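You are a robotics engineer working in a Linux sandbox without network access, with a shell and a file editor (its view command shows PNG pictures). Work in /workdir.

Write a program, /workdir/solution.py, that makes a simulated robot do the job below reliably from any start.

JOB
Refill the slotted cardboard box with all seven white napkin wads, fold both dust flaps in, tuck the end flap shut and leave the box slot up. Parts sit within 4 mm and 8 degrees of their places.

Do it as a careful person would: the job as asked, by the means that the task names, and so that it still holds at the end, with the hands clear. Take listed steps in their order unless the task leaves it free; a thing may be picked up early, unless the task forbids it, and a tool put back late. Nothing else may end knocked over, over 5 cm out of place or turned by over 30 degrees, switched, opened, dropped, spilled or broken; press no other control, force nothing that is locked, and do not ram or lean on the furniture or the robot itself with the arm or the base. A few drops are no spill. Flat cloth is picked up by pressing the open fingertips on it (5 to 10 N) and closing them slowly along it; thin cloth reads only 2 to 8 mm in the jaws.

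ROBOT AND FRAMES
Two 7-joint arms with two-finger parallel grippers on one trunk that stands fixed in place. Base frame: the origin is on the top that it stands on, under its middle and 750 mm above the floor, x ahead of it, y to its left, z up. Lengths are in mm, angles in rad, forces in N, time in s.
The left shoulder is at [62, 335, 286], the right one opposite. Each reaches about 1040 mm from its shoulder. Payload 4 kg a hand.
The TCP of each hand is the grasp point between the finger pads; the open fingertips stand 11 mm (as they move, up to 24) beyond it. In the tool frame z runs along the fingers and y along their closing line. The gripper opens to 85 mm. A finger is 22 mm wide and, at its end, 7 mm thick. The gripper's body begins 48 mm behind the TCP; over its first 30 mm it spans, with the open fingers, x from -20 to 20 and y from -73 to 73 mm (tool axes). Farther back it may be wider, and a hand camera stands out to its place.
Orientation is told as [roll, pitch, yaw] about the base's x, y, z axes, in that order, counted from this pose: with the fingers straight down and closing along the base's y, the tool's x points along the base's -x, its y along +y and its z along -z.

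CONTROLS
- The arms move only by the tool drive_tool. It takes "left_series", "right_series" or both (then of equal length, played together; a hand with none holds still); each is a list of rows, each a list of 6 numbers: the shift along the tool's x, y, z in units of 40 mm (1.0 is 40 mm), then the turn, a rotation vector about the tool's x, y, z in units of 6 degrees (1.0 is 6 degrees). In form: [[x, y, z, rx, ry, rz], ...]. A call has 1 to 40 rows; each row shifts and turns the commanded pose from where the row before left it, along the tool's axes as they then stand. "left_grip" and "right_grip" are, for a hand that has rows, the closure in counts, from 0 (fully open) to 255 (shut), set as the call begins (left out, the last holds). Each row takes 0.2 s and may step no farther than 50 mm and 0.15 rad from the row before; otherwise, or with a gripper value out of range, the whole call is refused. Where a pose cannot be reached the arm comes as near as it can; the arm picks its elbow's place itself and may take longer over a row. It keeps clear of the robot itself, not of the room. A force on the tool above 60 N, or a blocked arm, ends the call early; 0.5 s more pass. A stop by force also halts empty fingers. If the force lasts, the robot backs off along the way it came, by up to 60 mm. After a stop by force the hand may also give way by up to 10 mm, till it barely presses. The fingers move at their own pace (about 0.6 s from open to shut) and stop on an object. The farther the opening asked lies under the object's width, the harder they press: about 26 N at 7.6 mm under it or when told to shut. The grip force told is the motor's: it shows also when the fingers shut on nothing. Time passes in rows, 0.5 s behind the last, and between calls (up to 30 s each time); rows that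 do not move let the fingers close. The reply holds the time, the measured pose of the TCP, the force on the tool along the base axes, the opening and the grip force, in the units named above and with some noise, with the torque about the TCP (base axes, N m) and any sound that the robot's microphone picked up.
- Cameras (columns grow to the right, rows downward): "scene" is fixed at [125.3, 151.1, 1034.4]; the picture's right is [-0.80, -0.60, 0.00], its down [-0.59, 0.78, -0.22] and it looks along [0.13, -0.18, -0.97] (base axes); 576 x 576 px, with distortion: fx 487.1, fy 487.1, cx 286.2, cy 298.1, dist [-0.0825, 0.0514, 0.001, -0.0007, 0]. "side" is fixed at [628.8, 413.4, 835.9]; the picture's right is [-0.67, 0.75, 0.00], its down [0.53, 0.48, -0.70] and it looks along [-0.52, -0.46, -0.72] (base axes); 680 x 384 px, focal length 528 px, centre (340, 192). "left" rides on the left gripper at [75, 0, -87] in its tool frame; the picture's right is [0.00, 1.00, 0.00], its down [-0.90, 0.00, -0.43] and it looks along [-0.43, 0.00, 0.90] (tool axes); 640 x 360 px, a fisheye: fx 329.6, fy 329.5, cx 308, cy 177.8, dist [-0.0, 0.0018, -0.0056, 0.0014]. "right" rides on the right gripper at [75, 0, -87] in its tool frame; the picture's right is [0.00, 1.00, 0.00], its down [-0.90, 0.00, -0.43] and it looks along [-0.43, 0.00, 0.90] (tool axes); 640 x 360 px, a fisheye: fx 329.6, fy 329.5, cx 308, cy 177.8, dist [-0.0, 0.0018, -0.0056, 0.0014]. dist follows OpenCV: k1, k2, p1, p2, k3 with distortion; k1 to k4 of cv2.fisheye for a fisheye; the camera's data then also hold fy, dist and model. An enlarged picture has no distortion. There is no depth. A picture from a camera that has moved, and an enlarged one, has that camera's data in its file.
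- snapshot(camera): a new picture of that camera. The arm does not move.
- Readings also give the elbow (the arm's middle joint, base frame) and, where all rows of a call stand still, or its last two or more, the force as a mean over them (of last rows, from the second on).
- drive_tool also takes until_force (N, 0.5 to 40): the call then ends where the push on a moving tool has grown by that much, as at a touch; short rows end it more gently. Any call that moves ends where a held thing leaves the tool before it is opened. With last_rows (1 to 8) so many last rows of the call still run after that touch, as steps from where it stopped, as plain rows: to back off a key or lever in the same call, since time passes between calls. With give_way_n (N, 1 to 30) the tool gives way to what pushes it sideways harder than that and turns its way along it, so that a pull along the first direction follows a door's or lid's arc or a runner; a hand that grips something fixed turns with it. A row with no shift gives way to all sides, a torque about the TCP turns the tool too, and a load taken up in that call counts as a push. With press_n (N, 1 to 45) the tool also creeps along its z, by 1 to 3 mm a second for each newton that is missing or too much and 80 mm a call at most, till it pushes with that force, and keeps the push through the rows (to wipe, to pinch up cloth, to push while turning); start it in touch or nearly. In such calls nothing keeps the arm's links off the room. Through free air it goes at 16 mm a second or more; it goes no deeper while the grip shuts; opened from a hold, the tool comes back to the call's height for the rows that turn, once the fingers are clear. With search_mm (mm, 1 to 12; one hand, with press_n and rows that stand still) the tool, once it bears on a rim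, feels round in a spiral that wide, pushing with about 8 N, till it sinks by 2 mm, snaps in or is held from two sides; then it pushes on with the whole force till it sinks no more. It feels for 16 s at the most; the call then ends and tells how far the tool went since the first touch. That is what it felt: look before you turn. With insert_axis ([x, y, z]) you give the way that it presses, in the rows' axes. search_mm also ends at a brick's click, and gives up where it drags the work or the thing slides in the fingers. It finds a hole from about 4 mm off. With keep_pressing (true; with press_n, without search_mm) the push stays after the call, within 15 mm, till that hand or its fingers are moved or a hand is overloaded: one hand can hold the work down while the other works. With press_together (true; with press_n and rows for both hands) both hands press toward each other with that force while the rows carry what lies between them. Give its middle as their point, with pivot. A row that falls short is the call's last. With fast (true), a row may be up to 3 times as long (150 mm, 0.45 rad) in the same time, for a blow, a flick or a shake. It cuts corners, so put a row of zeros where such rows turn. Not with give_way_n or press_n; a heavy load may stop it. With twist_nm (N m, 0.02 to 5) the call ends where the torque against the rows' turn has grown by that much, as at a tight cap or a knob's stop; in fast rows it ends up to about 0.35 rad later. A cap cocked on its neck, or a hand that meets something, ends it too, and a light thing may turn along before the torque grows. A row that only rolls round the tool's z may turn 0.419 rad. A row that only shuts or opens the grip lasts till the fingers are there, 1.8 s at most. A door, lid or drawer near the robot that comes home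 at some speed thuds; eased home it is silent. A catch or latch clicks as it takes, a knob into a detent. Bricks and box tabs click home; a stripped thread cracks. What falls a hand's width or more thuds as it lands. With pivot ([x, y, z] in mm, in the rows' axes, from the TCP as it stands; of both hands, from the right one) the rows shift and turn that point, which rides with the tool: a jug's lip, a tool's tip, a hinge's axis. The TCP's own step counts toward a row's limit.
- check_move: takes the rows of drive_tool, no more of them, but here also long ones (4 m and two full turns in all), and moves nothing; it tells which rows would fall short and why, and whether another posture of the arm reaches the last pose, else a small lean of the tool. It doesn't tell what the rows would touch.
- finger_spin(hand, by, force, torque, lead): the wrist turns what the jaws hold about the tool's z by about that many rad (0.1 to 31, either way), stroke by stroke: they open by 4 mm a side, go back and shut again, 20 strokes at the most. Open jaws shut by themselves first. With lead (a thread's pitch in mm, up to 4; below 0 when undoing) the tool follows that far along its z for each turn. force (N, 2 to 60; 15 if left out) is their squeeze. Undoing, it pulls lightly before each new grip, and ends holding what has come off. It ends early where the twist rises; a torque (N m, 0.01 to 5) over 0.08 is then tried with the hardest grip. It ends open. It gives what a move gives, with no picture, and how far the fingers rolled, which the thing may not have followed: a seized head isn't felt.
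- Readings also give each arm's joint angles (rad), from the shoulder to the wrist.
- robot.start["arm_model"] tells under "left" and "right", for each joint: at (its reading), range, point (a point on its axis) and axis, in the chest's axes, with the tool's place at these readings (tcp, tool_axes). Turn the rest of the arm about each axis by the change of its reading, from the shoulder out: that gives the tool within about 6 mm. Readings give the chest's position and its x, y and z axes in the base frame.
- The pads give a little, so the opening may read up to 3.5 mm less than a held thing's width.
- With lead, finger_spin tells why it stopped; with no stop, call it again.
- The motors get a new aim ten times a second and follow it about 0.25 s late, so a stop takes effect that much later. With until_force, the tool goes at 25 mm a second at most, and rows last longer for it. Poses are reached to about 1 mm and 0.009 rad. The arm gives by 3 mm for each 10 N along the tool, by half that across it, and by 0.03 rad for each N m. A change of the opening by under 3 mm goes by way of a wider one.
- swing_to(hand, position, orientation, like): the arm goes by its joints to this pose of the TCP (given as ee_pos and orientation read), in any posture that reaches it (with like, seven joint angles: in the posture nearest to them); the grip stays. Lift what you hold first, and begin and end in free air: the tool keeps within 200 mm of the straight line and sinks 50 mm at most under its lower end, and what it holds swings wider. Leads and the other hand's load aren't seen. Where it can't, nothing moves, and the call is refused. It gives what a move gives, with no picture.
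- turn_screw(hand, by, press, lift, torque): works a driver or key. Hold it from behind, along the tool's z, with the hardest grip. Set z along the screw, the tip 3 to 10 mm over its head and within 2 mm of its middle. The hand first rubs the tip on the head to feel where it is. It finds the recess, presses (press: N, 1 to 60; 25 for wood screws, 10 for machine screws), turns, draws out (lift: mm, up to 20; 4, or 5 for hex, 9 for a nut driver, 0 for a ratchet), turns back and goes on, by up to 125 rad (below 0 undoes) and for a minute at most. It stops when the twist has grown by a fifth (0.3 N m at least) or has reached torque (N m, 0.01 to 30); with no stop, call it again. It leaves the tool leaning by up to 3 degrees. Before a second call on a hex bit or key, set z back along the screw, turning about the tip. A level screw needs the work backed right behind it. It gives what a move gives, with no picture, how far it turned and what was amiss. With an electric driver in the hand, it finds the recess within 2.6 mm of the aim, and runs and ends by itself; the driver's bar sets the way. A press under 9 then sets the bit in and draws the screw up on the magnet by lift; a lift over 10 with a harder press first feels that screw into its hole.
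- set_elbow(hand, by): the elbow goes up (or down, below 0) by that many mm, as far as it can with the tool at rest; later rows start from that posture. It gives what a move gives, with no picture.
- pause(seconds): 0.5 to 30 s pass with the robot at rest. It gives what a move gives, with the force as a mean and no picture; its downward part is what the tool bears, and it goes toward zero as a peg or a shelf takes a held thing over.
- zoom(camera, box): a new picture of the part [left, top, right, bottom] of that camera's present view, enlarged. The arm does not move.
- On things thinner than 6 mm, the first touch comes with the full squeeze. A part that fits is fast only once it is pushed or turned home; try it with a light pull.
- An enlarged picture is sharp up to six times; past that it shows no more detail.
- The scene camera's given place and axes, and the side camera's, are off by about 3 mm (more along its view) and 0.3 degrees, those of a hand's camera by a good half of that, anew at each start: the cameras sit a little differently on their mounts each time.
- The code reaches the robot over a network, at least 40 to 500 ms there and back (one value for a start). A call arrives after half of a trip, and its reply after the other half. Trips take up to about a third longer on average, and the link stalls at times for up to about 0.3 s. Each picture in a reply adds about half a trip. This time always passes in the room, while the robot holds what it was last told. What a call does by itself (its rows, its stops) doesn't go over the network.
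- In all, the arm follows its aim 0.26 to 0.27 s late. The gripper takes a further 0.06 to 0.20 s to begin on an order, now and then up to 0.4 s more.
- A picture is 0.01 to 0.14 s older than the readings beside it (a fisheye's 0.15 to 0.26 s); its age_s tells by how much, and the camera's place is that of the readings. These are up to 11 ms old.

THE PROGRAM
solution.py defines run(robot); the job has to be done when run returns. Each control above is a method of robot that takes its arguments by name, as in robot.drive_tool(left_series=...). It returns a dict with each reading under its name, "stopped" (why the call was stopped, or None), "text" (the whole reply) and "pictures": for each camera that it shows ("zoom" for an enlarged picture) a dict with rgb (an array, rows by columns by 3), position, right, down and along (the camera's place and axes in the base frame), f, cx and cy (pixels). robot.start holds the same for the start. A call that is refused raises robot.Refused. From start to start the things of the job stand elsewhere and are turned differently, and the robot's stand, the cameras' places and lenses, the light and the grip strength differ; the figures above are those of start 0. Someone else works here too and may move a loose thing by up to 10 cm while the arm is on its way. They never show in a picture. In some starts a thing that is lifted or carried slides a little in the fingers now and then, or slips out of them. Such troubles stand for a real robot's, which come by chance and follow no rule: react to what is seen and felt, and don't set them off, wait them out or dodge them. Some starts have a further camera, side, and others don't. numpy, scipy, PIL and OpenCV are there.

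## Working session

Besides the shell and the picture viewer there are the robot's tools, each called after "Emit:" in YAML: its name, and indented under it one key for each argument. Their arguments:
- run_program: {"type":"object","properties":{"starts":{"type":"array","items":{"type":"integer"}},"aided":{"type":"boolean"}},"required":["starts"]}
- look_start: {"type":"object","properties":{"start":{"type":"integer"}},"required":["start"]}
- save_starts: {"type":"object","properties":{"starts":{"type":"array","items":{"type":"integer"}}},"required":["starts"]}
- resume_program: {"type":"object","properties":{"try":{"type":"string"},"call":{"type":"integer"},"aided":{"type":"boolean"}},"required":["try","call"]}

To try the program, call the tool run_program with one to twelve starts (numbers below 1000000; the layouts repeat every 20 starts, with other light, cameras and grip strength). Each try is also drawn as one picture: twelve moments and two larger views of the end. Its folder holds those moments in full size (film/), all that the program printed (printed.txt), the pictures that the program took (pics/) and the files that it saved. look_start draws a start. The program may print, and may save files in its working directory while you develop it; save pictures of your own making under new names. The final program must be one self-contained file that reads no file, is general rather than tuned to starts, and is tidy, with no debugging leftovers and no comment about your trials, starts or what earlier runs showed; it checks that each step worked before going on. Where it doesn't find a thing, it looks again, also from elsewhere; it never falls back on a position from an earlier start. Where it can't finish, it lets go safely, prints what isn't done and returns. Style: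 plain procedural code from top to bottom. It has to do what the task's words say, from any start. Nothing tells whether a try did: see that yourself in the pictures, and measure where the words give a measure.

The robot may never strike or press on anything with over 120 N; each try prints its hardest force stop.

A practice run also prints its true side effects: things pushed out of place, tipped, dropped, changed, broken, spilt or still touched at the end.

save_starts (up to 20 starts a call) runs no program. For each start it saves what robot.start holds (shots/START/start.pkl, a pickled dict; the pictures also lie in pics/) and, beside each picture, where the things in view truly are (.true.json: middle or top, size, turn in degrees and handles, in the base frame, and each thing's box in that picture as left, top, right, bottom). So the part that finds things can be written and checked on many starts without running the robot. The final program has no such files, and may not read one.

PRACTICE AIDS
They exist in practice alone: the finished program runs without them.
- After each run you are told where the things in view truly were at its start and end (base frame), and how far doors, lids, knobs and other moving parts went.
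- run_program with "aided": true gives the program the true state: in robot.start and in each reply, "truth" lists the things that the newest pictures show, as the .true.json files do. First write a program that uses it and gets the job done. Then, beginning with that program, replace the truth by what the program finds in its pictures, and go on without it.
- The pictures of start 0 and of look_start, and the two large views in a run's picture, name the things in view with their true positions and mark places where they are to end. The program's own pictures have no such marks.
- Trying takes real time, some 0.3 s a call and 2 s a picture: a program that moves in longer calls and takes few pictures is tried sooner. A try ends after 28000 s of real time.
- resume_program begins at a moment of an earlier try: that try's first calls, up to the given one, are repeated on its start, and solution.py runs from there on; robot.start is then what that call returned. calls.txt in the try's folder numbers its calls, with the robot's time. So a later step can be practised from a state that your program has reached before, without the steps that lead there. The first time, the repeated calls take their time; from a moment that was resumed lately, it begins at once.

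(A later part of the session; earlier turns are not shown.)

```bash
cd /workdir && wc -l main.py && sed -n 1,330p main.py
```

```text
980 main.py
"""Refill the slotted box with seven napkin wads, fold the dust flaps in and tuck the end flap shut.

The left hand pinches the box between its slot and its closed end and holds it mouth up. The right
hand takes the wads from their rack and lets them slide in, then works the flaps. Last, the left
hand sets the box down where it stood.

Poses are 4 x 4 matrices in mm. The box's frame lies in the middle of the end flap's hinge side,
with x out of the mouth and z toward the slot. A wad's frame lies in its middle, with x along its
long side toward the hand, y along its short side toward the hand and z across its thickness.
"""
from itertools import product

import cv2
import numpy as np
from scipy.optimize import least_squares
from scipy.spatial.transform import Rotation

X, Y, Z = np.eye(3)
NOW = {}    # the newest readings
BOX = {}    # what is known of the box: its home, its pose in the left hand, the marks on its top
TABLE = {}  # what is known of the table: where it ends, where a wad last stood in the rack
MOUNT = {}  # how far a hand's camera sits off its given place, in the tool's axes


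class Trouble(Exception):
    """A step that could not be done."""


# ---------------------------------------------------------------- geometry

def unit(vector):
    return np.array(vector, float) / np.linalg.norm(vector)


def span(low, high, step):
    return np.arange(low, high + step / 2, step)


def shift(x, y, z):
    pose = np.eye(4)
    pose[:3, 3] = x, y, z
    return pose


def turn(axis, degrees):
    pose = np.eye(4)
    pose[:3, :3] = Rotation.from_rotvec(np.multiply(axis, degrees), degrees=True).as_matrix()
    return pose


def frame(position, z, x):
    """The pose with this z axis and, as nearly as can be, this x axis."""
    z, y = unit(z), unit(np.cross(z, x))
    pose = shift(*position)
    pose[:3, :3] = np.column_stack([np.cross(y, z), y, z])
    return pose


def apply(pose, points):
    return np.asarray(points, float) @ pose[:3, :3].T + pose[:3, 3]


def inverse(pose):
    return np.linalg.inv(pose)


def near(one, other, mm, degrees):
    change = inverse(one) @ other
    angle = np.degrees(Rotation.from_matrix(change[:3, :3]).magnitude())
    return np.linalg.norm(change[:3, 3]) < mm and angle < degrees


def outline(*sides):
    """Points along each side (from, to, the way in which it gets brighter), with that way."""
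    steps = (np.arange(12)[:, None] + 0.5) / 12
    return np.array([np.hstack([np.add(start, steps * np.subtract(end, start)), np.tile(way, (12, 1))])
                     for start, end, way in sides])


def rings(radius, *middles):
    """The same for level circles that get brighter inward."""
    ways = np.array([turn(Z, angle)[:3, 0] for angle in span(15, 345, 30)])
    return np.array([np.hstack([middle - radius * ways, ways]) for middle in middles])


# ---------------------------------------------------------------- the things and the hands

WAD_COUNT = 7
BOX_LENGTH, BOX_WIDTH, BOX_HEIGHT = 178, 128, 82
SLOT_START, SLOT_END, SLOT_HALF = -40.5, -129.5, 17.3
FLAP_LENGTH = 77.5
WAD_TOP = 114       # height of a wad's upper edge in the rack
FLOWERS_END = -40   # where the print of a wad that lies in the box ends

BOX_OUTLINE = outline(((-45, -18.5, 82), (-125, -18.5, 82), Y), ((-45, 16, 82), (-125, 16, 82), -Y),
                      ((SLOT_END, -13, 82), (SLOT_END, 13, 82), X), ((SLOT_START, -13, 82), (SLOT_START, 13, 82), -X),
                      ((1, -50, 82), (1, 0, 82), X), ((1, 0, 82), (1, 50, 82), X))
WAD_EDGE = outline(((-70, 53, -4), (0, 53, -4), Z), ((0, 53, -4), (70, 53, -4), Z),
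                   ((-70, 53, 4), (0, 53, 4), -Z), ((0, 53, 4), (70, 53, 4), -Z),
                   ((74, 53, -2), (74, 53, 2), -X), ((-74, 53, -2), (-74, 53, 2), X))
FLOWERS = np.array([(x, y, 4) for x in span(-58.5, 58.5, 13) for y in span(-37.5, 37.5, 12.5)
                    if abs(x) > 58 or abs(y) > 37])
LEADING_FLOWERS = rings(4.5, *FLOWERS[:15])

RIGHT_BASE = 62, -335
FINGERS_DOWN = frame((0, 0, 0), -Z, -X)
BOX_GRIP = frame((-154, 0, 90), -Z, -Y)                                 # the left hand in the box's frame
BOX_ON_THE_WAY = shift(330, 280, 30) @ turn(Z, -127) @ shift(154, 0, 0)
BOX_HELD = shift(330, 290, 85) @ turn(Z, -127) @ turn(Y, -50) @ shift(154, 0, -89)
WAD_SHOWN = shift(9, 0, 96)                                             # a wad over the top, in the box's frame
WAD_GRIP = shift(58, 42, 0) @ turn(Z, -35) @ frame((0, 0, 0), -Y, -X)   # the right hand in a wad's frame
WAD_PINCHES = [(58, 42, 35), (62, 38, 60), (62, 30, 90), (62, 0, 90), (62, -30, 90)]    # x, y and degrees
READY = shift(330, -220, 300) @ turn(X, -35) @ frame((0, 0, 0), -Z, -Y)
WAD_LOOKOUTS = [shift(x, y, 320) @ turn(X, -lean) @ frame((0, 0, 0), -Z, -Y) for x, y, lean in
                [(330, -250, 35), (180, -160, 35), (230, -60, 5), (400, -60, 5), (490, -150, 35), (310, -130, 35)]]

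READY_JOINTS = np.array([0.27, 0.33, -0.72, 1.76, -2.62, -1.69, 0.46])
RAISED_JOINTS = np.array([0, 0.1, 0, 1.6, 0, 1, 0])
JOINT_LIMITS = (-2.5, -0.5, -1.5, 0.2, -2.8, -1.95, -9), (2.5, 1.35, 1.5, 2.4, 2.8, 1.95, 9)

# The right hand as blocks (middle, half size): finger pads, links, knuckles, wrist, camera.
HAND_BLOCKS = np.array([(0, 0, 6, 11, 26, 18), (0, 0, -26, 16, 45, 14), (0, 0, -68, 20, 68, 28),
                        (0, 0, -215, 47, 47, 120), (70, 0, -95, 30, 30, 25)])

# The fingertip's way while tucking: angle of the end flap, angle of its tab, mm out along the tab, mm pressed down.
TUCKING = [(44, 45, 10, 0), (43, 20, 10, 0), (41, 0, 10, 0), (34, -10, 10, 2), (26, -20, 10, 4.5),
           (18, -20, 10, 6.5), (11, -20, 9.5, 6.5), (7.5, -20, 8.5, 6.5)]


# ---------------------------------------------------------------- moving

def tool(hand):
    pose = shift(*NOW[hand + '_ee_pos']) @ FINGERS_DOWN
    pose[:3, :3] = Rotation.from_euler('xyz', NOW[hand + '_orientation']).as_matrix() @ pose[:3, :3]
    return pose


def opening(hand):
    return NOW[hand + '_finger_gap']


def move(robot, hand, poses, gap=None, step=40, swivel=0.13, rest=1, **options):
    """Go through the poses in straight lines; tell whether the hand got there unhindered."""
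    rows, here = [], tool(hand)
    for pose in poses:
        change = inverse(here) @ pose
        spin = Rotation.from_matrix(change[:3, :3]).as_rotvec()
        count = int(max(np.linalg.norm(change[:3, 3]) / step, np.linalg.norm(spin) / swivel)) + 1
        for k in range(count):
            way = Rotation.from_rotvec(-spin * k / count).apply(change[:3, 3])
            rows.append([*(way / count / 40).tolist(), *(np.degrees(spin) / count / 6).tolist()])
        here = pose
    rows += [[0.0] * 6] * rest
    if gap is not None:
        options[hand + '_grip'] = round(255 * (1 - gap / 85))
    for first in range(0, len(rows), 40):
        NOW.update(robot.drive_tool(**{hand + '_series': rows[first:first + 40]}, **options))
        if NOW['stopped']:
            return False
    return near(tool(hand), here, 12, 5)


def must_move(robot, hand, poses, **options):
    """The same, but go on where the move only ended because a flap sprang from between the open fingers."""
    for _ in range(3):
        if move(robot, hand, poses, **options):
            return
        if 'left the tool' not in str(NOW['stopped']) or NOW[hand + '_grasp_force'] > 5:
            break
        poses = poses[np.argmin([np.linalg.norm((pose - tool(hand))[:3, 3]) for pose in poses]):]
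    raise Trouble(f'the {hand} arm did not get where it was sent')


def set_fingers(robot, hand, gap):
    move(robot, hand, [], gap=gap, rest=4)
    return opening(hand)


def pose_at(robot, joints):
    """Where the right tool is at these joint angles."""
    arm = robot.start['arm_model']['right']
    pose = shift(*robot.start['chest position'])
    for angle, at, point, axis in zip(joints, arm['at'], np.array(arm['point']), arm['axis']):
        pose = pose @ shift(*point) @ turn(unit(axis), np.degrees(angle - at)) @ shift(*-point)
    return pose @ frame(arm['tcp'], arm['tool_axes'][2], arm['tool_axes'][0])


def swing(robot, joints, pose=None, splits=2):
    """Swing the right arm to a posture, in halves where the whole swing is refused."""
    pose = pose_at(robot, joints) if pose is None else pose
    angles = Rotation.from_matrix(pose[:3, :3] @ FINGERS_DOWN[:3, :3]).as_euler('xyz')
    try:
        NOW.update(robot.swing_to(hand='right', position=pose[:3, 3].tolist(), orientation=angles.tolist(),
                                  like=joints.tolist()))
    except robot.Refused:
        if splits == 0:
            raise Trouble('the right arm cannot take up its posture')
        swing(robot, (joints + NOW['right_joint angles']) / 2, None, splits - 1)
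        swing(robot, joints, pose, splits - 1)


def take_posture(robot, joints, pose):
    """The same, but a wrist that has far to turn does so high above the table."""
    now = np.array(NOW['right_joint angles'])
    if np.abs(now - joints)[4:].max() > 1.5:
        for wrist in (now[4:], joints[4:]):
            swing(robot, np.append(RAISED_JOINTS[:4], wrist))
    swing(robot, joints, pose)


def get_ready(robot):
    """Bring the right arm above the rack, in the posture from which it also reaches the box's mouth."""
    take_posture(robot, READY_JOINTS, READY)


def posture_for(robot, poses):
    """The joint angles, elbow high, with which the right tool ends a way through the poses; None if it cannot."""
    def misfit(joints, pose, like):
        change = inverse(pose) @ pose_at(robot, joints)
        return np.hstack([change[:3, 3], 300 * Rotation.from_matrix(change[:3, :3]).as_rotvec(), joints - like])

    joints = RAISED_JOINTS
    for pose in poses:
        fit = least_squares(misfit, joints, bounds=JOINT_LIMITS, args=(pose, joints), max_nfev=30)
        joints = np.append(fit.x[:6], (fit.x[6] + np.pi) % (2 * np.pi) - np.pi)
        if np.abs(fit.fun[:6]).max() > 1 or abs(joints[6]) > 2.8:
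            return None
    return joints


# ---------------------------------------------------------------- seeing

def look(robot, camera):
    picture = robot.snapshot(camera=camera)['pictures'][camera]
    if camera in MOUNT:
        return {**picture, 'position': picture['position'] + tool(camera)[:3, :3] @ MOUNT[camera]}
    return picture


def look_around(robot, hand):
    return [look(robot, camera) for camera in ('scene', 'side', hand) if camera in robot.start['pictures']]


def pixels(picture, points):
    offset = np.asarray(points, float) - picture['position']
    x, y, z = offset @ picture['right'], offset @ picture['down'], offset @ picture['along']
    if picture.get('model') == 'fisheye':
        radius = np.hypot(x, y) + 1e-9
        angle = np.arctan2(radius, z)
        gain = angle * np.polyval([*picture['dist'][::-1], 1], angle ** 2) / radius
        u, v = x * gain, y * gain
    else:
        k1, k2, p1, p2, k3 = picture.get('dist', [0] * 5)
        x, y = x / np.maximum(z, 1), y / np.maximum(z, 1)
        square = x * x + y * y
        gain = np.polyval([k3, k2, k1, 1], square)
        u = x * gain + 2 * p1 * x * y + p2 * (square + 2 * x * x)
        v = y * gain + 2 * p2 * x * y + p1 * (square + 2 * y * y)
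    return np.stack([picture['cx'] + picture['f'] * u, picture['cy'] + picture.get('fy', picture['f']) * v], -1)


def brightness(picture, channel, blur=0.6):
    return cv2.GaussianBlur(np.log(picture['rgb'][..., channel].astype('f4') + 25), (0, 0), blur)


def orange(picture, blur):
    return brightness(picture, 0, blur) - brightness(picture, 2, blur)


def sample(picture, image, points):
    """The image's values at a grid of points in space; nan where they lie outside of it."""
    places = np.clip(pixels(picture, points), -9, 9999).astype('f4')
    return cv2.remap(image, places[..., 0], places[..., 1], cv2.INTER_LINEAR, borderValue=(np.nan,) * 4)


def grid(xs, ys, z):
    return np.stack(np.meshgrid(xs, ys, [z], indexing='ij'), -1)[:, :, 0]


def fit_outline(picture, image, sides, pose, axis, reach):
    """Slide the pose across one of its axes, and turn it about that, till the sides lie on edges.

    The reach limits the two slides and the turn. Gives the pose found and the contrast along each side.
    """
    middle = sides[..., :3].mean((0, 1))
    across = np.delete(np.eye(3), axis.argmax(), 0)
    cube = np.stack(np.meshgrid(*[[-1, 0, 1]] * 3), -1).reshape(-1, 3)
    trials = np.stack(np.meshgrid(*[span(-limit, limit, 4) for limit in reach]), -1).reshape(-1, 3)
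    for spacing in (4, 2, 1, 0.5, 0.25):
        offsets = max(1.25 * spacing, 1.5) * np.array([[-1], [-0.4], [0.4], [1]])
        probes = (sides[..., None, :3] + offsets * sides[..., None, 3:] - middle).reshape(-1, 3)
        turns = Rotation.from_rotvec(trials[:, 2:] * axis, degrees=True).as_matrix()
        points = probes @ turns.transpose(0, 2, 1) + (middle + trials[:, :2] @ across)[:, None]
        seen = sample(picture, image, apply(pose, points)).reshape(len(trials), len(sides), -1, 4)
        contrast = np.nan_to_num(seen[..., 2:].mean(-1) - seen[..., :2].mean(-1))
        ranking = np.argsort(-np.tanh(contrast).mean((1, 2)))
        best = trials[ranking[0]]
        trials = np.unique((trials[ranking[:25], None] + cube * spacing / 2).reshape(-1, 3), axis=0)
    found = pose @ shift(*middle + best[:2] @ across) @ turn(axis, best[2]) @ shift(*-middle)
    return found, np.median(contrast[ranking[0]], axis=1)


def spot_box(picture):
    """The best match (score, pose) for a dark top with a light slot and a white flap at one end."""
    x, y = np.moveaxis(grid(span(-189, 21, 3), span(-75, 75, 3), 0), -1, 0)[:2]
    model = np.full(x.shape, 0.3, 'f4')
    model[(x < 0) & (x > -BOX_LENGTH) & (abs(y) < BOX_WIDTH / 2)] = 0
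    model[(x < SLOT_START) & (x > SLOT_END) & (abs(y) < SLOT_HALF)] = 0.7
    model[(x > 0) & (abs(y) < 55)] = 1
    image, points = brightness(picture, 0), grid(span(-330, 330, 3), span(-330, 330, 3), BOX_HEIGHT)
    best = (0, None)
    for heading in span(-150, -40, 5):
        area = shift(260, 60, 0) @ turn(Z, heading)
        view = sample(picture, image, apply(area, points))
        in_view = cv2.matchTemplate(np.isfinite(view).astype('f4'), np.ones_like(model), cv2.TM_CCORR) / model.size
        score = cv2.matchTemplate(np.nan_to_num(view - image.mean()), model, cv2.TM_CCOEFF_NORMED) * (in_view > 0.85)
        i, j = np.unravel_index(score.argmax(), score.shape)
        if score[i, j] > best[0]:
            best = (score[i, j], area @ shift(points[i, j, 0] - x[0, 0], points[i, j, 1] - y[0, 0], 0))
    return best


def measure_box(picture, guess):
    """The pose of the box on the table, seen from close above; None if it is not near the guess."""
    box, contrast = fit_outline(picture, brightness(picture, 0), BOX_OUTLINE, guess, Z, (20, 20, 8))
    return box if min(contrast[:2]) > 0.08 and np.sort(contrast[:4])[1:].mean() > 0.25 else None


def top_view(picture, box):
    points = grid(span(-BOX_LENGTH - 20, 20, 0.5), span(-BOX_WIDTH / 2 - 20, BOX_WIDTH / 2 + 20, 0.5), BOX_HEIGHT)
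```

```bash
cd /workdir && sed -n 330,760p main.py
```

```text
    points = grid(span(-BOX_LENGTH - 20, 20, 0.5), span(-BOX_WIDTH / 2 - 20, BOX_WIDTH / 2 + 20, 0.5), BOX_HEIGHT)
    return points, sample(picture, brightness(picture, 1) - brightness(picture, 1, 5), apply(box, points))


def learn_marks(picture, box):
    """Patches of the print on the box's top that the left camera sees past the fingers."""
    points, view = top_view(picture, box)
    x, y = points[..., 0], points[..., 1]
    free = (x < -6) & (x > 6 - BOX_LENGTH) & (y > -BOX_WIDTH / 2 - 1)
    free &= (y < -SLOT_HALF - 5) | (x < SLOT_END - 8) & (y < BOX_WIDTH / 2 - 6)
    free = free.astype('u1') & cv2.erode(np.isfinite(view).astype('u1'), np.ones((31, 31)))
    corners = cv2.goodFeaturesToTrack(np.nan_to_num(view), 60, 0.01, 10, mask=free, blockSize=11)
    return [(i, j, view[i - 12:i + 13, j - 12:j + 13]) for j, i in corners[:, 0].astype(int)]


def match_marks(picture, box, marks, reach):
    """For the marks that are seen: where they belong on the box's top, and where on it they seem to be."""
    points, view = top_view(picture, box)
    view = np.nan_to_num(view)
    known, found = [], []
    for i, j, patch in marks:
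        window = view[i - 12 - reach:i + 13 + reach, j - 12 - reach:j + 13 + reach]
        score = cv2.matchTemplate(window, patch, cv2.TM_CCOEFF_NORMED)
        score = cv2.resize(score, None, fx=5, fy=5, interpolation=cv2.INTER_LANCZOS4)
        if score.max() > 0.8:
            offset = (np.array(np.unravel_index(score.argmax(), score.shape)) - 2) / 5 - reach
            known.append(points[i, j])
            found.append(points[i, j] + np.append(offset / 2, 0))
    return np.reshape(known, (-1, 3)), np.reshape(found, (-1, 3))


def track_box(picture, box, marks):
    """The pose of the held box that brings its marks to where they are seen; None if they are not."""
    for reach in (26, 6):
        known, found = match_marks(picture, box, marks, reach)
        if len(known) < 8:
            return None
        seen = pixels(picture, apply(box, found))

        def slid(by):
            return box @ BOX_GRIP @ shift(*by[:3]) @ turn(by[3:], 1) @ inverse(BOX_GRIP)

        def misfit(by):
            return np.append(pixels(picture, apply(slid(by), known)) - seen, 0.05 * by)

        box = slid(least_squares(misfit, np.zeros(6), loss='soft_l1', f_scale=0.5).x)
    return box


def parallax(picture, hand, points):
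    """How far level points lie from where they are seen, per mm that the camera is off along the tool's axes."""
    rays = points - picture['position']
    return hand[:2, :3] - (rays[:, :2] / rays[:, 2:])[..., None] * hand[2, :3]


def table_edge(picture):
    """How far ahead the dark table ends."""
    strip = grid(span(380, 620, 1), span(-450, 100, 5), 0)
    shade = np.nan_to_num(sample(picture, brightness(picture, 2), strip))
    return strip[2 + np.clip(shade[4:] - shade[:-4], 0, 0.3).sum(1).argmax(), 0, 0]


def white_bars(picture):
    """Score and pose for all that looks like the upper edge of a standing wad."""
    image, points = brightness(picture, 2), grid(span(-330, 330, 2), span(-330, 330, 2), WAD_TOP)
    white, bars = np.percentile(image, 97), []
    for heading in span(45, 135, 3):
        area = shift(300, -180, 0) @ turn(Z, heading)
        middle = cv2.blur(np.nan_to_num(sample(picture, image, apply(area, points))), (3, 1))
        darker, lighter = np.sort([np.roll(middle, 4, 1), np.roll(middle, -4, 1)], axis=0)
        ridge = 2 * np.clip(middle - lighter, -0.1, 0.15) + 0.5 * np.clip(middle - darker, 0, 0.6)
        score = cv2.blur(ridge * np.clip(1 + 1.5 * (middle - white), 0, 1) * (darker > 1), (1, 73))
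        peaks = (score > 0.43) & (score == cv2.dilate(score, np.ones((41, 9))))
        bars += [(s, area @ shift(*p) @ turn(X, 90) @ shift(0, -53, 0)) for s, p in zip(score[peaks], points[peaks])]
    return bars


def spot_standing_wads(pictures):
    """The poses of the wads that stand in the rack; the farthest first."""
    wads = []
    for _, wad in sorted((bar for picture in pictures for bar in white_bars(picture)), key=lambda bar: -bar[0]):
        x, y = wad[:2, 3]
        on_table = 20 < x < TABLE['edge'] + 30 and -430 < y < 0 and np.hypot(x - RIGHT_BASE[0], y - RIGHT_BASE[1]) > 90
        if on_table and not any(same_wad(wad, other) for other in wads):
            wads.append(wad)
    return sorted(wads, key=lambda wad: -wad[0, 3])


def same_wad(one, other):
    along, _, across = abs(apply(inverse(other), one[:3, 3]))
    return along < 140 and across < 25


def measure_wad(picture, guess):
    """The pose of a standing wad, seen from close above; None if there is none near the guess."""
    wad, contrast = fit_outline(picture, brightness(picture, 2), WAD_EDGE, guess, Y, (44, 16, 12))
    return wad if min(contrast[:4]) > 0.05 and contrast[:4].mean() > 0.15 and contrast[4] > 0.05 else None


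def spot_flowers(picture):
    """A point on the line of sight to each orange spot on white."""
    points, blue = grid(span(40, 640, 1), span(-560, 300, 1), 50), brightness(picture, 2)
    tint, shade = (np.nan_to_num(sample(picture, image, points)) for image in (orange(picture, 0.7), blue))
    around = cv2.GaussianBlur(tint, (0, 0), 6)
    spots = cv2.GaussianBlur(tint, (0, 0), 2.2) - around
    white = cv2.GaussianBlur(shade, (0, 0), 4) > np.percentile(blue, 99) - 0.75
    white &= around < cv2.erode(around, np.ones((21, 21))) + 0.2
    return points[white & (spots > 0.025) & (spots == cv2.dilate(spots, np.ones((5, 5))))]


def row_of(spots, first, second):
    """The evenly spaced spots that follow on from these two."""
    row = [first, second]
    while len(row) < 10:
        misses = np.linalg.norm(spots - 2 * row[-1] + row[-2], axis=1)
        if misses.min() > 3:
            break
        row.append(spots[misses.argmin()])
    return row


def flower_corners(picture, spots):
    """A rough pose for each wad's corner from which a long and a short row of flowers are seen to run."""
    camera, wads = frame(picture['position'], -Z, X), []
    for corner in spots if len(spots) > 10 else []:
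        neighbours = spots[np.linalg.norm(spots - corner, axis=1).argsort()[1:4]]
        _, short, long = sorted((row_of(spots, corner, other) for other in neighbours), key=len)
        if 3 < len(short) <= 7 < len(long):
            known = np.vstack([FLOWERS[FLOWERS[:, 1] < -37][:len(long)], FLOWERS[:len(short)]]) * [1, 1, 0]
            seen = apply(inverse(camera), long + short)
            _, spin, place = cv2.solvePnP(known, seen[:, :2] / seen[:, 2:], np.eye(3), None, flags=cv2.SOLVEPNP_IPPE)
            wads.append(camera @ shift(*place[:, 0] + 4 * unit(place[:, 0])) @ turn(np.degrees(spin[:, 0]), 1))
    return wads


def fit_flowers(guess, sights):
    """The pose near the guess whose flowers lie on the most lines of sight (from, through), and on how many."""
    def misses(by, lines):
        start, through = apply(inverse(guess @ shift(*by[:3]) @ turn(by[3:], 1)), lines).transpose(1, 0, 2)
        hits = start + (through - start) * (4 * np.sign(start[:, 2:]) - start[:, 2:]) / (through - start)[:, 2:]
        return (hits - FLOWERS[np.linalg.norm(hits[:, None] - FLOWERS, axis=2).argmin(1)])[:, :2]

    close = sights[np.linalg.norm(misses(np.zeros(6), sights), axis=1) < 25]
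    if len(close) < 20:
        return guess, 0
    by = least_squares(lambda by: misses(by, close).ravel(), np.zeros(6), loss='cauchy', max_nfev=30).x
    return guess @ shift(*by[:3]) @ turn(by[3:], 1), np.sum(np.linalg.norm(misses(by, close), axis=1) < 2)


def spot_fallen_wads(pictures):
    """The poses of the wads that do not stand upright in the rack, from their flowers; the highest first."""
    seen = [(picture, spot_flowers(picture)) for picture in pictures]
    sights = np.array([(picture['position'], spot) for picture, spots in seen for spot in spots])
    fits = [fit_flowers(guess, sights) for picture, spots in seen for guess in flower_corners(picture, spots)]
    wads = []
    for wad, count in sorted(fits, key=lambda fit: -fit[1]):
        if count > 24 and all(np.linalg.norm((wad - other)[:3, 3]) > 25 for other in wads):
            wads.append(wad)
    fallen = [wad for wad in wads if abs(wad[2, 1]) < 0.99 or abs(wad[2, 3] + 53 - WAD_TOP) > 15]
    return sorted(fallen, key=lambda wad: -wad[2, 3])


def measure_held_wad(picture, guess):
    """The pose of the wad that is held over the box's top, from the flowers round a corner; None if unseen."""
    wad, contrast = fit_outline(picture, orange(picture, 1), LEADING_FLOWERS, guess, Z, (44, 44, 24))
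    return wad if sum(contrast > 0.08) >= 5 and sum(contrast[7:] > 0.08) >= 2 else None


def count_wads(picture, box):
    """How many wads lie in the box, from where the top one's flowers are seen to end through the slot.

    Only a wad that has slid home gives a whole number. None if no flowers are seen.
    """
    slot = grid(span(SLOT_END + 20, SLOT_START - 2, 0.25), span(-19, 7, 0.5), BOX_HEIGHT)
    flowers = slot[sample(picture, orange(picture, 1.5) - orange(picture, 8), apply(box, slot)) > 0.13]
    if len(flowers) < 30:
        return None
    x, _, z = apply(inverse(box), picture['position'])
    top = z - (z - BOX_HEIGHT) * (FLOWERS_END - x) / (np.percentile(flowers[:, 0], 99) - x)
    return (top - 1.5) / 8.45


def end_flap_angle(picture, box):
    """How far the end flap stands open, from where its white tip gives way to the darker table."""
    angles, tip = span(20, 85, 1), grid([0], span(-45, 45, 5), FLAP_LENGTH)[0]
    tips = [apply(box @ shift(0, 0, 2) @ turn(Y, angle), tip) for angle in angles]
    shade = np.median(sample(picture, brightness(picture, 1), tips), axis=1)
    return angles[2 + np.argmax(shade[:-4] - shade[4:])]


def seam_width(picture, box):
    """How much white card shows between the dark top and the dark end flap."""
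    strip = grid(span(-8, 25, 0.5), span(-20, 45, 2), BOX_HEIGHT)
    shade = np.median(sample(picture, brightness(picture, 1), apply(box, strip)), axis=1)
    return 0.5 * np.sum(shade > np.percentile(shade, 10) + 0.7)


# ---------------------------------------------------------------- holding the box

def calibrate_camera(robot, box):
    """Learn where the left camera really sits, by seeing the print on the box from three places."""
    first, hand = look(robot, 'left'), tool('left')
    marks = learn_marks(first, box)
    slopes, shifts = [0.3 * np.eye(3)], [np.zeros(3)]
    for view in (shift(130, 20, 115) @ BOX_GRIP, shift(-100, 134, 115) @ turn(Z, 90) @ BOX_GRIP):
        must_move(robot, 'left', [box @ view], rest=3)
        picture = look(robot, 'left')
        known, found = (apply(box, points) for points in match_marks(picture, box, marks, 26))
        slopes.append((parallax(first, hand, known) - parallax(picture, tool('left'), found)).reshape(-1, 3))
        shifts.append((found - known)[:, :2].ravel())
    slopes, shifts = np.vstack(slopes), np.concatenate(shifts)
    MOUNT['left'] = least_squares(lambda off: slopes @ off - shifts, np.zeros(3), loss='cauchy', f_scale=0.5).x
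    must_move(robot, 'left', [hand], rest=0)


def find_box(robot):
    """Leave the left hand just above its grip on the box and give the box's pose."""
    lookouts = [shift(400, 150, 300) @ turn(Y, 25), shift(400, 20, 300) @ turn(Y, 25), shift(450, 280, 300)]
    pictures = look_around(robot, 'left')
    for lookout in lookouts * 2:
        score, box = max((spot_box(picture) for picture in pictures), key=lambda found: found[0])
        above = False
        for _ in range(5 if score > 0.5 else 0):
            height = 45 if above else 115
            must_move(robot, 'left', [box @ shift(0, 0 if above else 20, height) @ BOX_GRIP], gap=70, rest=3)
            guess, box = box, measure_box(look(robot, 'left'), box)
            if box is None:
                break
            if 'left' not in MOUNT:
                calibrate_camera(robot, box)
            if above and near(box, guess, 3, 1.5):
                return box
            above = True
        must_move(robot, 'left', [shift(0, 0, max(0, 200 - tool('left')[2, 3])) @ tool('left'), lookout @ FINGERS_DOWN])
        pictures = look_around(robot, 'left')
    raise Trouble('the box was not found')


def grip_box(robot):
    """Pinch the box between its slot and its closed end."""
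    for _ in range(4):
        box = find_box(robot)
        grip = box @ BOX_GRIP
        if move(robot, 'left', [shift(0, 0, 30) @ grip, grip], step=5, until_force=6):
            if 42 < set_fingers(robot, 'left', 0) < 53:
                hand = tool('left')
                box = frame(hand[:3, 3] * [1, 1, 0], Z, -hand[:3, 1]) @ shift(BOX_LENGTH - opening('left') / 2, 0, 0)
                BOX.setdefault('home', box)
                BOX['marks'] = learn_marks(look(robot, 'left'), box)
                BOX['in hand'] = inverse(hand) @ box
                return box
        set_fingers(robot, 'left', 70)
        must_move(robot, 'left', [shift(0, 0, 110) @ grip], step=20)
    raise Trouble('the box could not be gripped')


def held_box(robot):
    """Look how the box sits in the left hand and give its pose; None if it is no longer seen there."""
    if 'in hand' not in BOX or opening('left') < 38:
        return None
    box = track_box(look(robot, 'left'), tool('left') @ BOX['in hand'], BOX['marks'])
    if box is not None:
        BOX['in hand'] = inverse(tool('left')) @ box
    return box


def carry_box(robot, boxes, step=20, **options):
    return move(robot, 'left', [box @ inverse(BOX['in hand']) for box in boxes], step=step, swivel=0.08, rest=2, **options)


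def release_box(robot):
    """Set the box down where it stood, if the left hand still has it, and take the hand up."""
    if 'in hand' not in BOX:
        return
    home = BOX['home']
    if opening('left') > 38:
        way = [BOX_ON_THE_WAY, home @ shift(-45, 60, 30), home @ shift(0, 0, 25)]
        if carry_box(robot, way if (tool('left') @ BOX['in hand'])[2, 0] > 0.2 else way[1:]):
            held_box(robot)
    if opening('left') > 38:
        box = tool('left') @ BOX['in hand']
        place = home if near(box, home, 60, 20) else frame(box[:3, 3] * [1, 1, 0], Z, box[:3, 0])
        carry_box(robot, [place @ shift(0, 0, 12), place @ shift(0, 0, -1)], step=3, until_force=8)
        set_fingers(robot, 'left', 66)
    del BOX['in hand']
    hand = tool('left')
    must_move(robot, 'left', [hand @ shift(0, 0, -50), frame((*hand[:2, 3], 230), -Z, hand[:3, 0])], step=20, rest=2)


def hold_box_up(robot):
    """See to it that the left hand holds the box mouth up, gripping it anew if need be; give its pose."""
    for _ in range(8):
        box = held_box(robot)
        if box is None:
            release_box(robot)
            box = grip_box(robot)
        if near(box, BOX_HELD, 12, 4):
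            return box
        if box[2, 3] < 20:
            carry_box(robot, [box @ shift(-15, 15, 8), box @ shift(-45, 60, 30), BOX_ON_THE_WAY, BOX_HELD])
        else:
            carry_box(robot, [BOX_HELD] if box[2, 0] > 0.2 else [BOX_ON_THE_WAY, BOX_HELD])
    raise Trouble('the box could not be held up')


def put_box_back(robot):
    """Leave the box slot up where it stood."""
    for _ in range(3):
        release_box(robot)
        must_move(robot, 'left', [BOX['home'] @ shift(0, 20, 115) @ BOX_GRIP], gap=70, rest=2)
        box = measure_box(look(robot, 'left'), BOX['home'])
        if box is not None and near(box, BOX['home'], 15, 8):
            return
        box = grip_box(robot)
        carry_box(robot, [shift(0, 0, 30) @ box])
    raise Trouble('the box was not seen lying where it stood')


# ---------------------------------------------------------------- taking a wad

def survey(robot):
    """Look at the rack and the table from all sides; give the wads that stand and those that have fallen."""
    pictures = []
    for lookout in WAD_LOOKOUTS:
        must_move(robot, 'right', [lookout], gap=0, rest=2)
        pictures.append(look(robot, 'right'))
    TABLE['edge'] = table_edge(max(pictures, key=lambda picture: picture['position'][0]))
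    return spot_standing_wads(pictures), spot_fallen_wads(pictures)


def find_wad(robot, wads):
    """Leave the right hand above the next standing wad and give its pose, or None. Keeps the list up to date."""
    for _ in range(10):
        if not wads:
            break
        guess = wads[0]
        hover = guess @ shift(10, 75, 0) @ WAD_GRIP
        way = [hover] if near(hover, tool('right'), 100, 30) else [shift(0, 0, 40) @ hover, hover]
        wad = measure_wad(look(robot, 'right'), guess) if move(robot, 'right', way, gap=24, rest=2) else None
        if wad is None:
            del wads[0]
            continue
        wads[:] = [wad @ inverse(guess) @ other for other in wads]
        if near(wad, guess, 12, 3) and abs(apply(inverse(guess), wad[:3, 3])[2]) < 5:
            TABLE['slot'] = wads.pop(0)
            return wad
    return None


def holds_wad():
    return 4 < opening('right') < 12


def pinch(robot, grip, gap, lift):
    """Close the right hand at this pose and lift; if that brings up no wad, leave things be and back off."""
    before = grip @ shift(0, 0, -52)
    if move(robot, 'right', [before], gap=gap, step=20, rest=0) and move(robot, 'right', [grip], step=5, until_force=5):
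        if set_fingers(robot, 'right', 0) > 4 and move(robot, 'right', [shift(0, 0, lift) @ grip], step=15) and holds_wad():
            return True
        if opening('right') > 4:
            move(robot, 'right', [grip], step=5, until_force=3)
        set_fingers(robot, 'right', gap)
    must_move(robot, 'right', [tool('right') @ shift(0, 0, -40), shift(0, 0, lift) @ before], step=20)
    return False


def obstacles(standing):
    """Points on the table, the rack, the standing wads and the held box."""
    things = [(np.eye(4), grid(span(TABLE['edge'] - 600, TABLE['edge'], 15), span(-750, 450, 15), 0))]
    if 'slot' in TABLE:
        rack = TABLE['slot'] @ turn(X, -90) @ shift(0, 0, 53 - WAD_TOP)
        things += [(rack, grid(span(-80, 80, 20), span(-270, 270, 20), 8))]
        things += [(rack, grid((-47, 47), span(-260, 260, 10), z)) for z in (26, 41, 56)]
    things += [(wad, grid(span(-74, 74, 18.5), span(-7, 53, 20), z)) for wad in standing for z in (-4, 4)]
    if 'in hand' in BOX:
        things += [(tool('left') @ BOX['in hand'], grid(span(-180, 90, 30), span(-105, 105, 30), z)) for z in (-30, 30, 90)]
    return np.vstack([apply(pose, points).reshape(-1, 3) for pose, points in things])


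def clearance(hand, points):
    """How far the right hand at this pose stays from the points."""
    offsets = apply(inverse(hand), points)[:, None] - HAND_BLOCKS[:, :3]
    return (abs(offsets) - HAND_BLOCKS[:, 3:]).max(2).min()


def ways_to_pinch(wad, points):
    """Poses of the right hand at a fallen wad, each with the grip that it will give; the freest first."""
    ways = []
    for side, (x, y, angle), back, lean in product([np.eye(4), *(turn(axis, 180) for axis in (X, Y, Z))],
                                                   WAD_PINCHES, (0, 12), (0, 25, -25)):
        grip = shift(x, y, 0) @ turn(Z, -angle) @ frame((0, back, 0), -Y, -X)
        hand = wad @ side @ grip @ turn(X, lean)
        room = min(clearance(hand @ shift(0, 0, -distance), points) for distance in (0, 25, 52))
        if room > -6 and hand[2, 2] < 0.1:
            ways.append((min(room, 8) - abs(lean) / 12 - back / 6 - angle / 30, hand, grip))
    return [way[1:] for way in sorted(ways, key=lambda way: -way[0])]


def push_to_edge(robot, wad, points):
    """Push a wad that lies on the table out of the rack's line, or else till it juts out over the table's edge."""
    middle, slot = wad[:3, 3], TABLE['slot']
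    aside = (middle - slot[:3, 3]) @ slot[:3, 0]
    if abs(aside) < 120 and middle[0] < slot[0, 3]:
        way, distance = np.sign(aside) * slot[:3, 0], 185 - abs(aside)
    else:
        way = np.sign(slot[0, 2]) * slot[:3, 2]
        distance = (TABLE['edge'] - 17 - middle[0]) / way[0]
    behind = 11 + 74 * abs(way @ wad[:3, 0]) + 53 * abs(way @ wad[:3, 1])
    start = frame((*(middle - (behind + 8) * way)[:2], fingertips(50) + 2.5), -Z, way * (1 if way[1] < 0.7 else -1))
    if distance > 3 and clearance(shift(0, 0, 10) @ start, points) > 0:
        must_move(robot, 'right', [shift(0, 0, 240) @ start, shift(0, 0, 25) @ start], gap=50, step=25, rest=0)
        if move(robot, 'right', [start], step=3, until_force=3):
            move(robot, 'right', [shift(*(distance + 8) * way) @ start], step=5, until_force=3)
        hand = shift(*-5 * way) @ tool('right')
        must_move(robot, 'right', [hand, shift(0, 0, 240) @ hand], step=25)


def take_fallen_wad(robot, wad, standing, attempt):
    """Pinch a fallen wad where there is room for the hand and give the grip; None if that has not brought it up."""
    if 'in hand' in BOX:
        carry_box(robot, [shift(20, 120, 80) @ BOX_HELD])
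    points = obstacles(standing)
    on_table = wad[2, 3] < 15 and 'slot' in TABLE
    if not on_table or wad[0, 3] > TABLE['edge'] - 28 or attempt > 4:
        for hand, grip in ways_to_pinch(wad, points)[attempt // 3:30]:
            above = shift(0, 0, 180) @ hand @ shift(0, 0, -52)
            joints = posture_for(robot, [hand, hand @ shift(0, 0, -52), shift(0, 0, 180) @ hand, above])
            if joints is not None:
                take_posture(robot, joints, above)
                return grip if pinch(robot, hand, 38, 180) else None
    if on_table:
```

```bash
cd /workdir && sed -n 760,1300p main.py
```

```text
    if on_table:
        push_to_edge(robot, wad, points)
    return None


def take_wad(robot, wads):
    """Take the next wad, a fallen one first, and give the hand's pose on it."""
    for attempt in range(9):
        get_ready(robot)
        fallen = []
        if not wads:
            wads[:], fallen = survey(robot)
        if fallen and (attempt % 3 < 2 or not wads):
            grip = take_fallen_wad(robot, fallen[attempt // 3 % len(fallen)], wads, attempt)
            if grip is not None:
                wads.clear()
                get_ready(robot)
                return grip
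        else:
            wads[:] = wads[attempt // 3:] or wads
            wad = find_wad(robot, wads)
            if wad is not None and pinch(robot, wad @ WAD_GRIP, 24, 130):
                return WAD_GRIP
        wads.clear()
    raise Trouble('no further wad could be taken')


# ---------------------------------------------------------------- filling

def put_wad_back(robot, grip):
    """Draw the right hand away from the box and, if it still has its wad, stand that in the rack again."""
    if tool('right')[1, 3] > -50:
        move(robot, 'right', [shift(*120 * BOX_HELD[:3, 0]) @ tool('right')], step=15)
    move(robot, 'right', [frame((290, -120, 380), tool('right')[:3, 2], tool('right')[:3, 0]), READY], step=25)
    if holds_wad() and 'slot' in TABLE and move(robot, 'right', [shift(0, 0, 180) @ TABLE['slot'] @ grip], step=25):
        move(robot, 'right', [TABLE['slot'] @ grip], step=5, until_force=3)
        set_fingers(robot, 'right', 24)
        hand = tool('right') @ shift(0, 0, -52)
        must_move(robot, 'right', [hand, shift(0, 0, 130) @ hand], step=20)


def entering(distance):
    """A wad's pose in the box's frame with its leading edge this far before the mouth."""
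    return shift(0, 0, 70) @ turn(Y, -10) @ shift(74 + distance, 0, 0)


def check_grip(robot, box, grip):
    """Hold the wad over the box's top, where the left camera sees it; give the hand's pose on the wad.

    A wad that is not seen there has swung round in the fingers, so the hand turns till it shows.
    """
    swings = [grip @ turn(Y, angle) for angle in (25, 50)]
    for _ in range(8):
        must_move(robot, 'right', [box @ WAD_SHOWN @ grip], rest=2)
        guess = tool('right') @ inverse(grip)
        wad = measure_held_wad(look(robot, 'left'), guess)
        if wad is not None:
            grip = inverse(wad) @ tool('right')
            if near(wad, guess, 8, 3):
                return grip
        elif swings:
            grip = swings.pop(0)
        else:
            break
    raise Trouble('the wad in the hand was not seen')


def put_wad_in(robot, grip):
    """Bring the wad's leading half into the mouth and let it slide down."""
    box = hold_box_up(robot)
    between = box @ entering(120) @ grip
    between[:3, 3] = 290, -120, 380
    must_move(robot, 'right', [between, box @ shift(150, 0, 15) @ WAD_SHOWN @ grip], rest=0)
    for _ in range(3):
        must_move(robot, 'right', [box @ shift(90, 0, 5) @ WAD_SHOWN @ grip], rest=0)
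        grip = check_grip(robot, box, grip)
        must_move(robot, 'right', [box @ shift(100, 0, 0) @ WAD_SHOWN @ grip, box @ entering(20) @ grip], step=30)
        if move(robot, 'right', [box @ entering(-62) @ grip], step=5, until_force=4) or not holds_wad():
            set_fingers(robot, 'right', 20)
            must_move(robot, 'right', [box @ entering(18) @ grip, box @ entering(98) @ grip, shift(0, 60, 0) @ between, READY])
            return
        must_move(robot, 'right', [box @ entering(45) @ grip], step=10)
        box = held_box(robot)
        if box is None:
            break
    raise Trouble('a wad caught on the mouth')


def wad_arrived(robot, before, released):
    """Whether one more wad lies in the box than before; tips the box further if it has not slid home."""
    for _ in range(3):
        box = hold_box_up(robot)
        count = count_wads(look(robot, 'left'), box)
        if count is None and before < 2:
            return released     # the lowest wads may lie where the slot does not show their print
        if count is not None and count < before + 2.5:
            return count > before + (0.25 if released else 0.75)
        carry_box(robot, [box @ BOX_GRIP @ turn(X, 15) @ inverse(BOX_GRIP), box])
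    raise Trouble('a wad did not slide home')


def fill_box(robot):
    hold_box_up(robot)
    wads, inside = [], 0
    for _ in range(WAD_COUNT + 4):
        grip, released = take_wad(robot, wads), True
        try:
            put_wad_in(robot, grip)
        except Trouble:
            released = False
            put_wad_back(robot, grip)
            wads.clear()
        inside += wad_arrived(robot, inside, released)
        if inside == WAD_COUNT:
            return
    raise Trouble(f'only {inside} wads went in')


# ---------------------------------------------------------------- shutting

def fingertips(gap):
    """How far the fingertips stand beyond the tool's centre point at this opening."""
    return np.sqrt(57.5 ** 2 - (gap / 2 - 6) ** 2) - 33.4


def tips(box, x, y, z, gap=0):
    """The right hand's pose, pointing straight down, with its fingertips at this place of the held box."""
    return box @ shift(x, y, z) @ turn(Y, -40) @ frame((fingertips(gap), 0, 0), -X, Z)


def look_at_mouth(robot, box):
    must_move(robot, 'right', [tips(box, 110, 0, 130)], step=20, rest=2)
    return look(robot, 'right')


def fold_dust_flaps(robot):
    """Sweep each dust flap in with the shut fingers, then press both flat with the open ones."""
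    get_ready(robot)
    for _ in range(3):
        box = hold_box_up(robot)
        must_move(robot, 'right', [tips(box, 110, 0, 130)], gap=0)
        for side in (1, -1):
            must_move(robot, 'right', [tips(box, 60, 95 * side, 110), tips(box, 22, 95 * side, 55)], step=15)
            must_move(robot, 'right', [tips(box, x, y * side, 55) for x, y in ((22, 62), (16, 45), (7, 38))], step=4)
            must_move(robot, 'right', [tips(box, 25, 30 * side, 70), tips(box, 60, 0, 110)], step=10)
        must_move(robot, 'right', [tips(box, 45, 0, 95, 80)], gap=80, rest=3)
        must_move(robot, 'right', [tips(box, 15, 0, 58, 80)], step=6, rest=0)
        must_move(robot, 'right', [tips(box, 8, 0, 58, 80)], step=2, rest=4)
        must_move(robot, 'right', [tips(box, 15, 0, 66, 80)], step=2, rest=0)
        must_move(robot, 'right', [tips(box, 45, 0, 120, 80)], step=10, rest=0)
        # A dust flap that is not folded in props the end flap wide open.
        if end_flap_angle(look_at_mouth(robot, box), box) < 54:
            return
    raise Trouble('the dust flaps did not stay folded')


def push_tab_in(robot, box):
    """Swing the end flap up with one fingertip on its tab, which bends the tab in under the top; push it home."""
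    def finger(point, back=0):
        return box @ shift(*point) @ turn(Y, -22) @ frame((fingertips(20) + back, 0, -10), -X, Y)

    way = [apply(shift(0, 0, 2) @ turn(Y, flap) @ shift(0, 0, FLAP_LENGTH - deep) @ turn(Y, tab), (-out, 0, 0))
           for flap, tab, out, deep in TUCKING]
    raised = way[-1] + 9 * Z
    must_move(robot, 'right', [finger(way[0], 40)], gap=20, rest=2)
    must_move(robot, 'right', [finger(way[0], 6)], step=6, rest=2)
    must_move(robot, 'right', [finger(point) for point in way], step=2, rest=2)
    must_move(robot, 'right', [finger(raised)], step=2)
    must_move(robot, 'right', [finger(raised - 9 * X)], step=2, rest=3)
    must_move(robot, 'right', [finger(raised, 30), finger(raised, 80)], step=10, rest=0)


def pull_end_flap_open(robot, box):
    """Drag a tab that has run up on the box's top off it, and bend the end flap back."""
    must_move(robot, 'right', [tips(box, 15, 0, 110)], gap=0)
    must_move(robot, 'right', [tips(box, -2, 0, 90), tips(box, 20, 0, 88)], step=3)


def tuck_end_flap(robot):
    for _ in range(3):
        box = hold_box_up(robot)
        push_tab_in(robot, box)
        if seam_width(look_at_mouth(robot, box), box) < 9.5:
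            return
        pull_end_flap_open(robot, box)
    raise Trouble('the end flap did not tuck in')


# ---------------------------------------------------------------- the job

def clear_right_hand(robot):
    """Take the right hand away from the box and the rack."""
    hand = tool('right')
    back = shift(*60 * BOX_HELD[:3, 0]) if hand[1, 3] > -50 else shift(0, 0, 60)
    must_move(robot, 'right', [back @ hand, frame((300, -150, 380), hand[:3, 2], hand[:3, 0])], step=25)


def let_go(robot):
    for step in (clear_right_hand, release_box):
        try:
            step(robot)
        except (Trouble, robot.Refused) as trouble:
            print(f'While letting go: {trouble}.')


def run(robot):
    NOW.update(robot.start)
    to_do = ['filling the box', 'folding the dust flaps', 'tucking the end flap', 'leaving the box slot up']
    try:
        fill_box(robot)
        del to_do[0]
        fold_dust_flaps(robot)
        del to_do[0]
        tuck_end_flap(robot)
        del to_do[0]
        clear_right_hand(robot)
        put_box_back(robot)
        print('The box is filled, shut and lies slot up.')
    except (Trouble, robot.Refused) as trouble:
        print(f'Stopped: {trouble}. Not done: {", ".join(to_do)}.')
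        let_go(robot)
```

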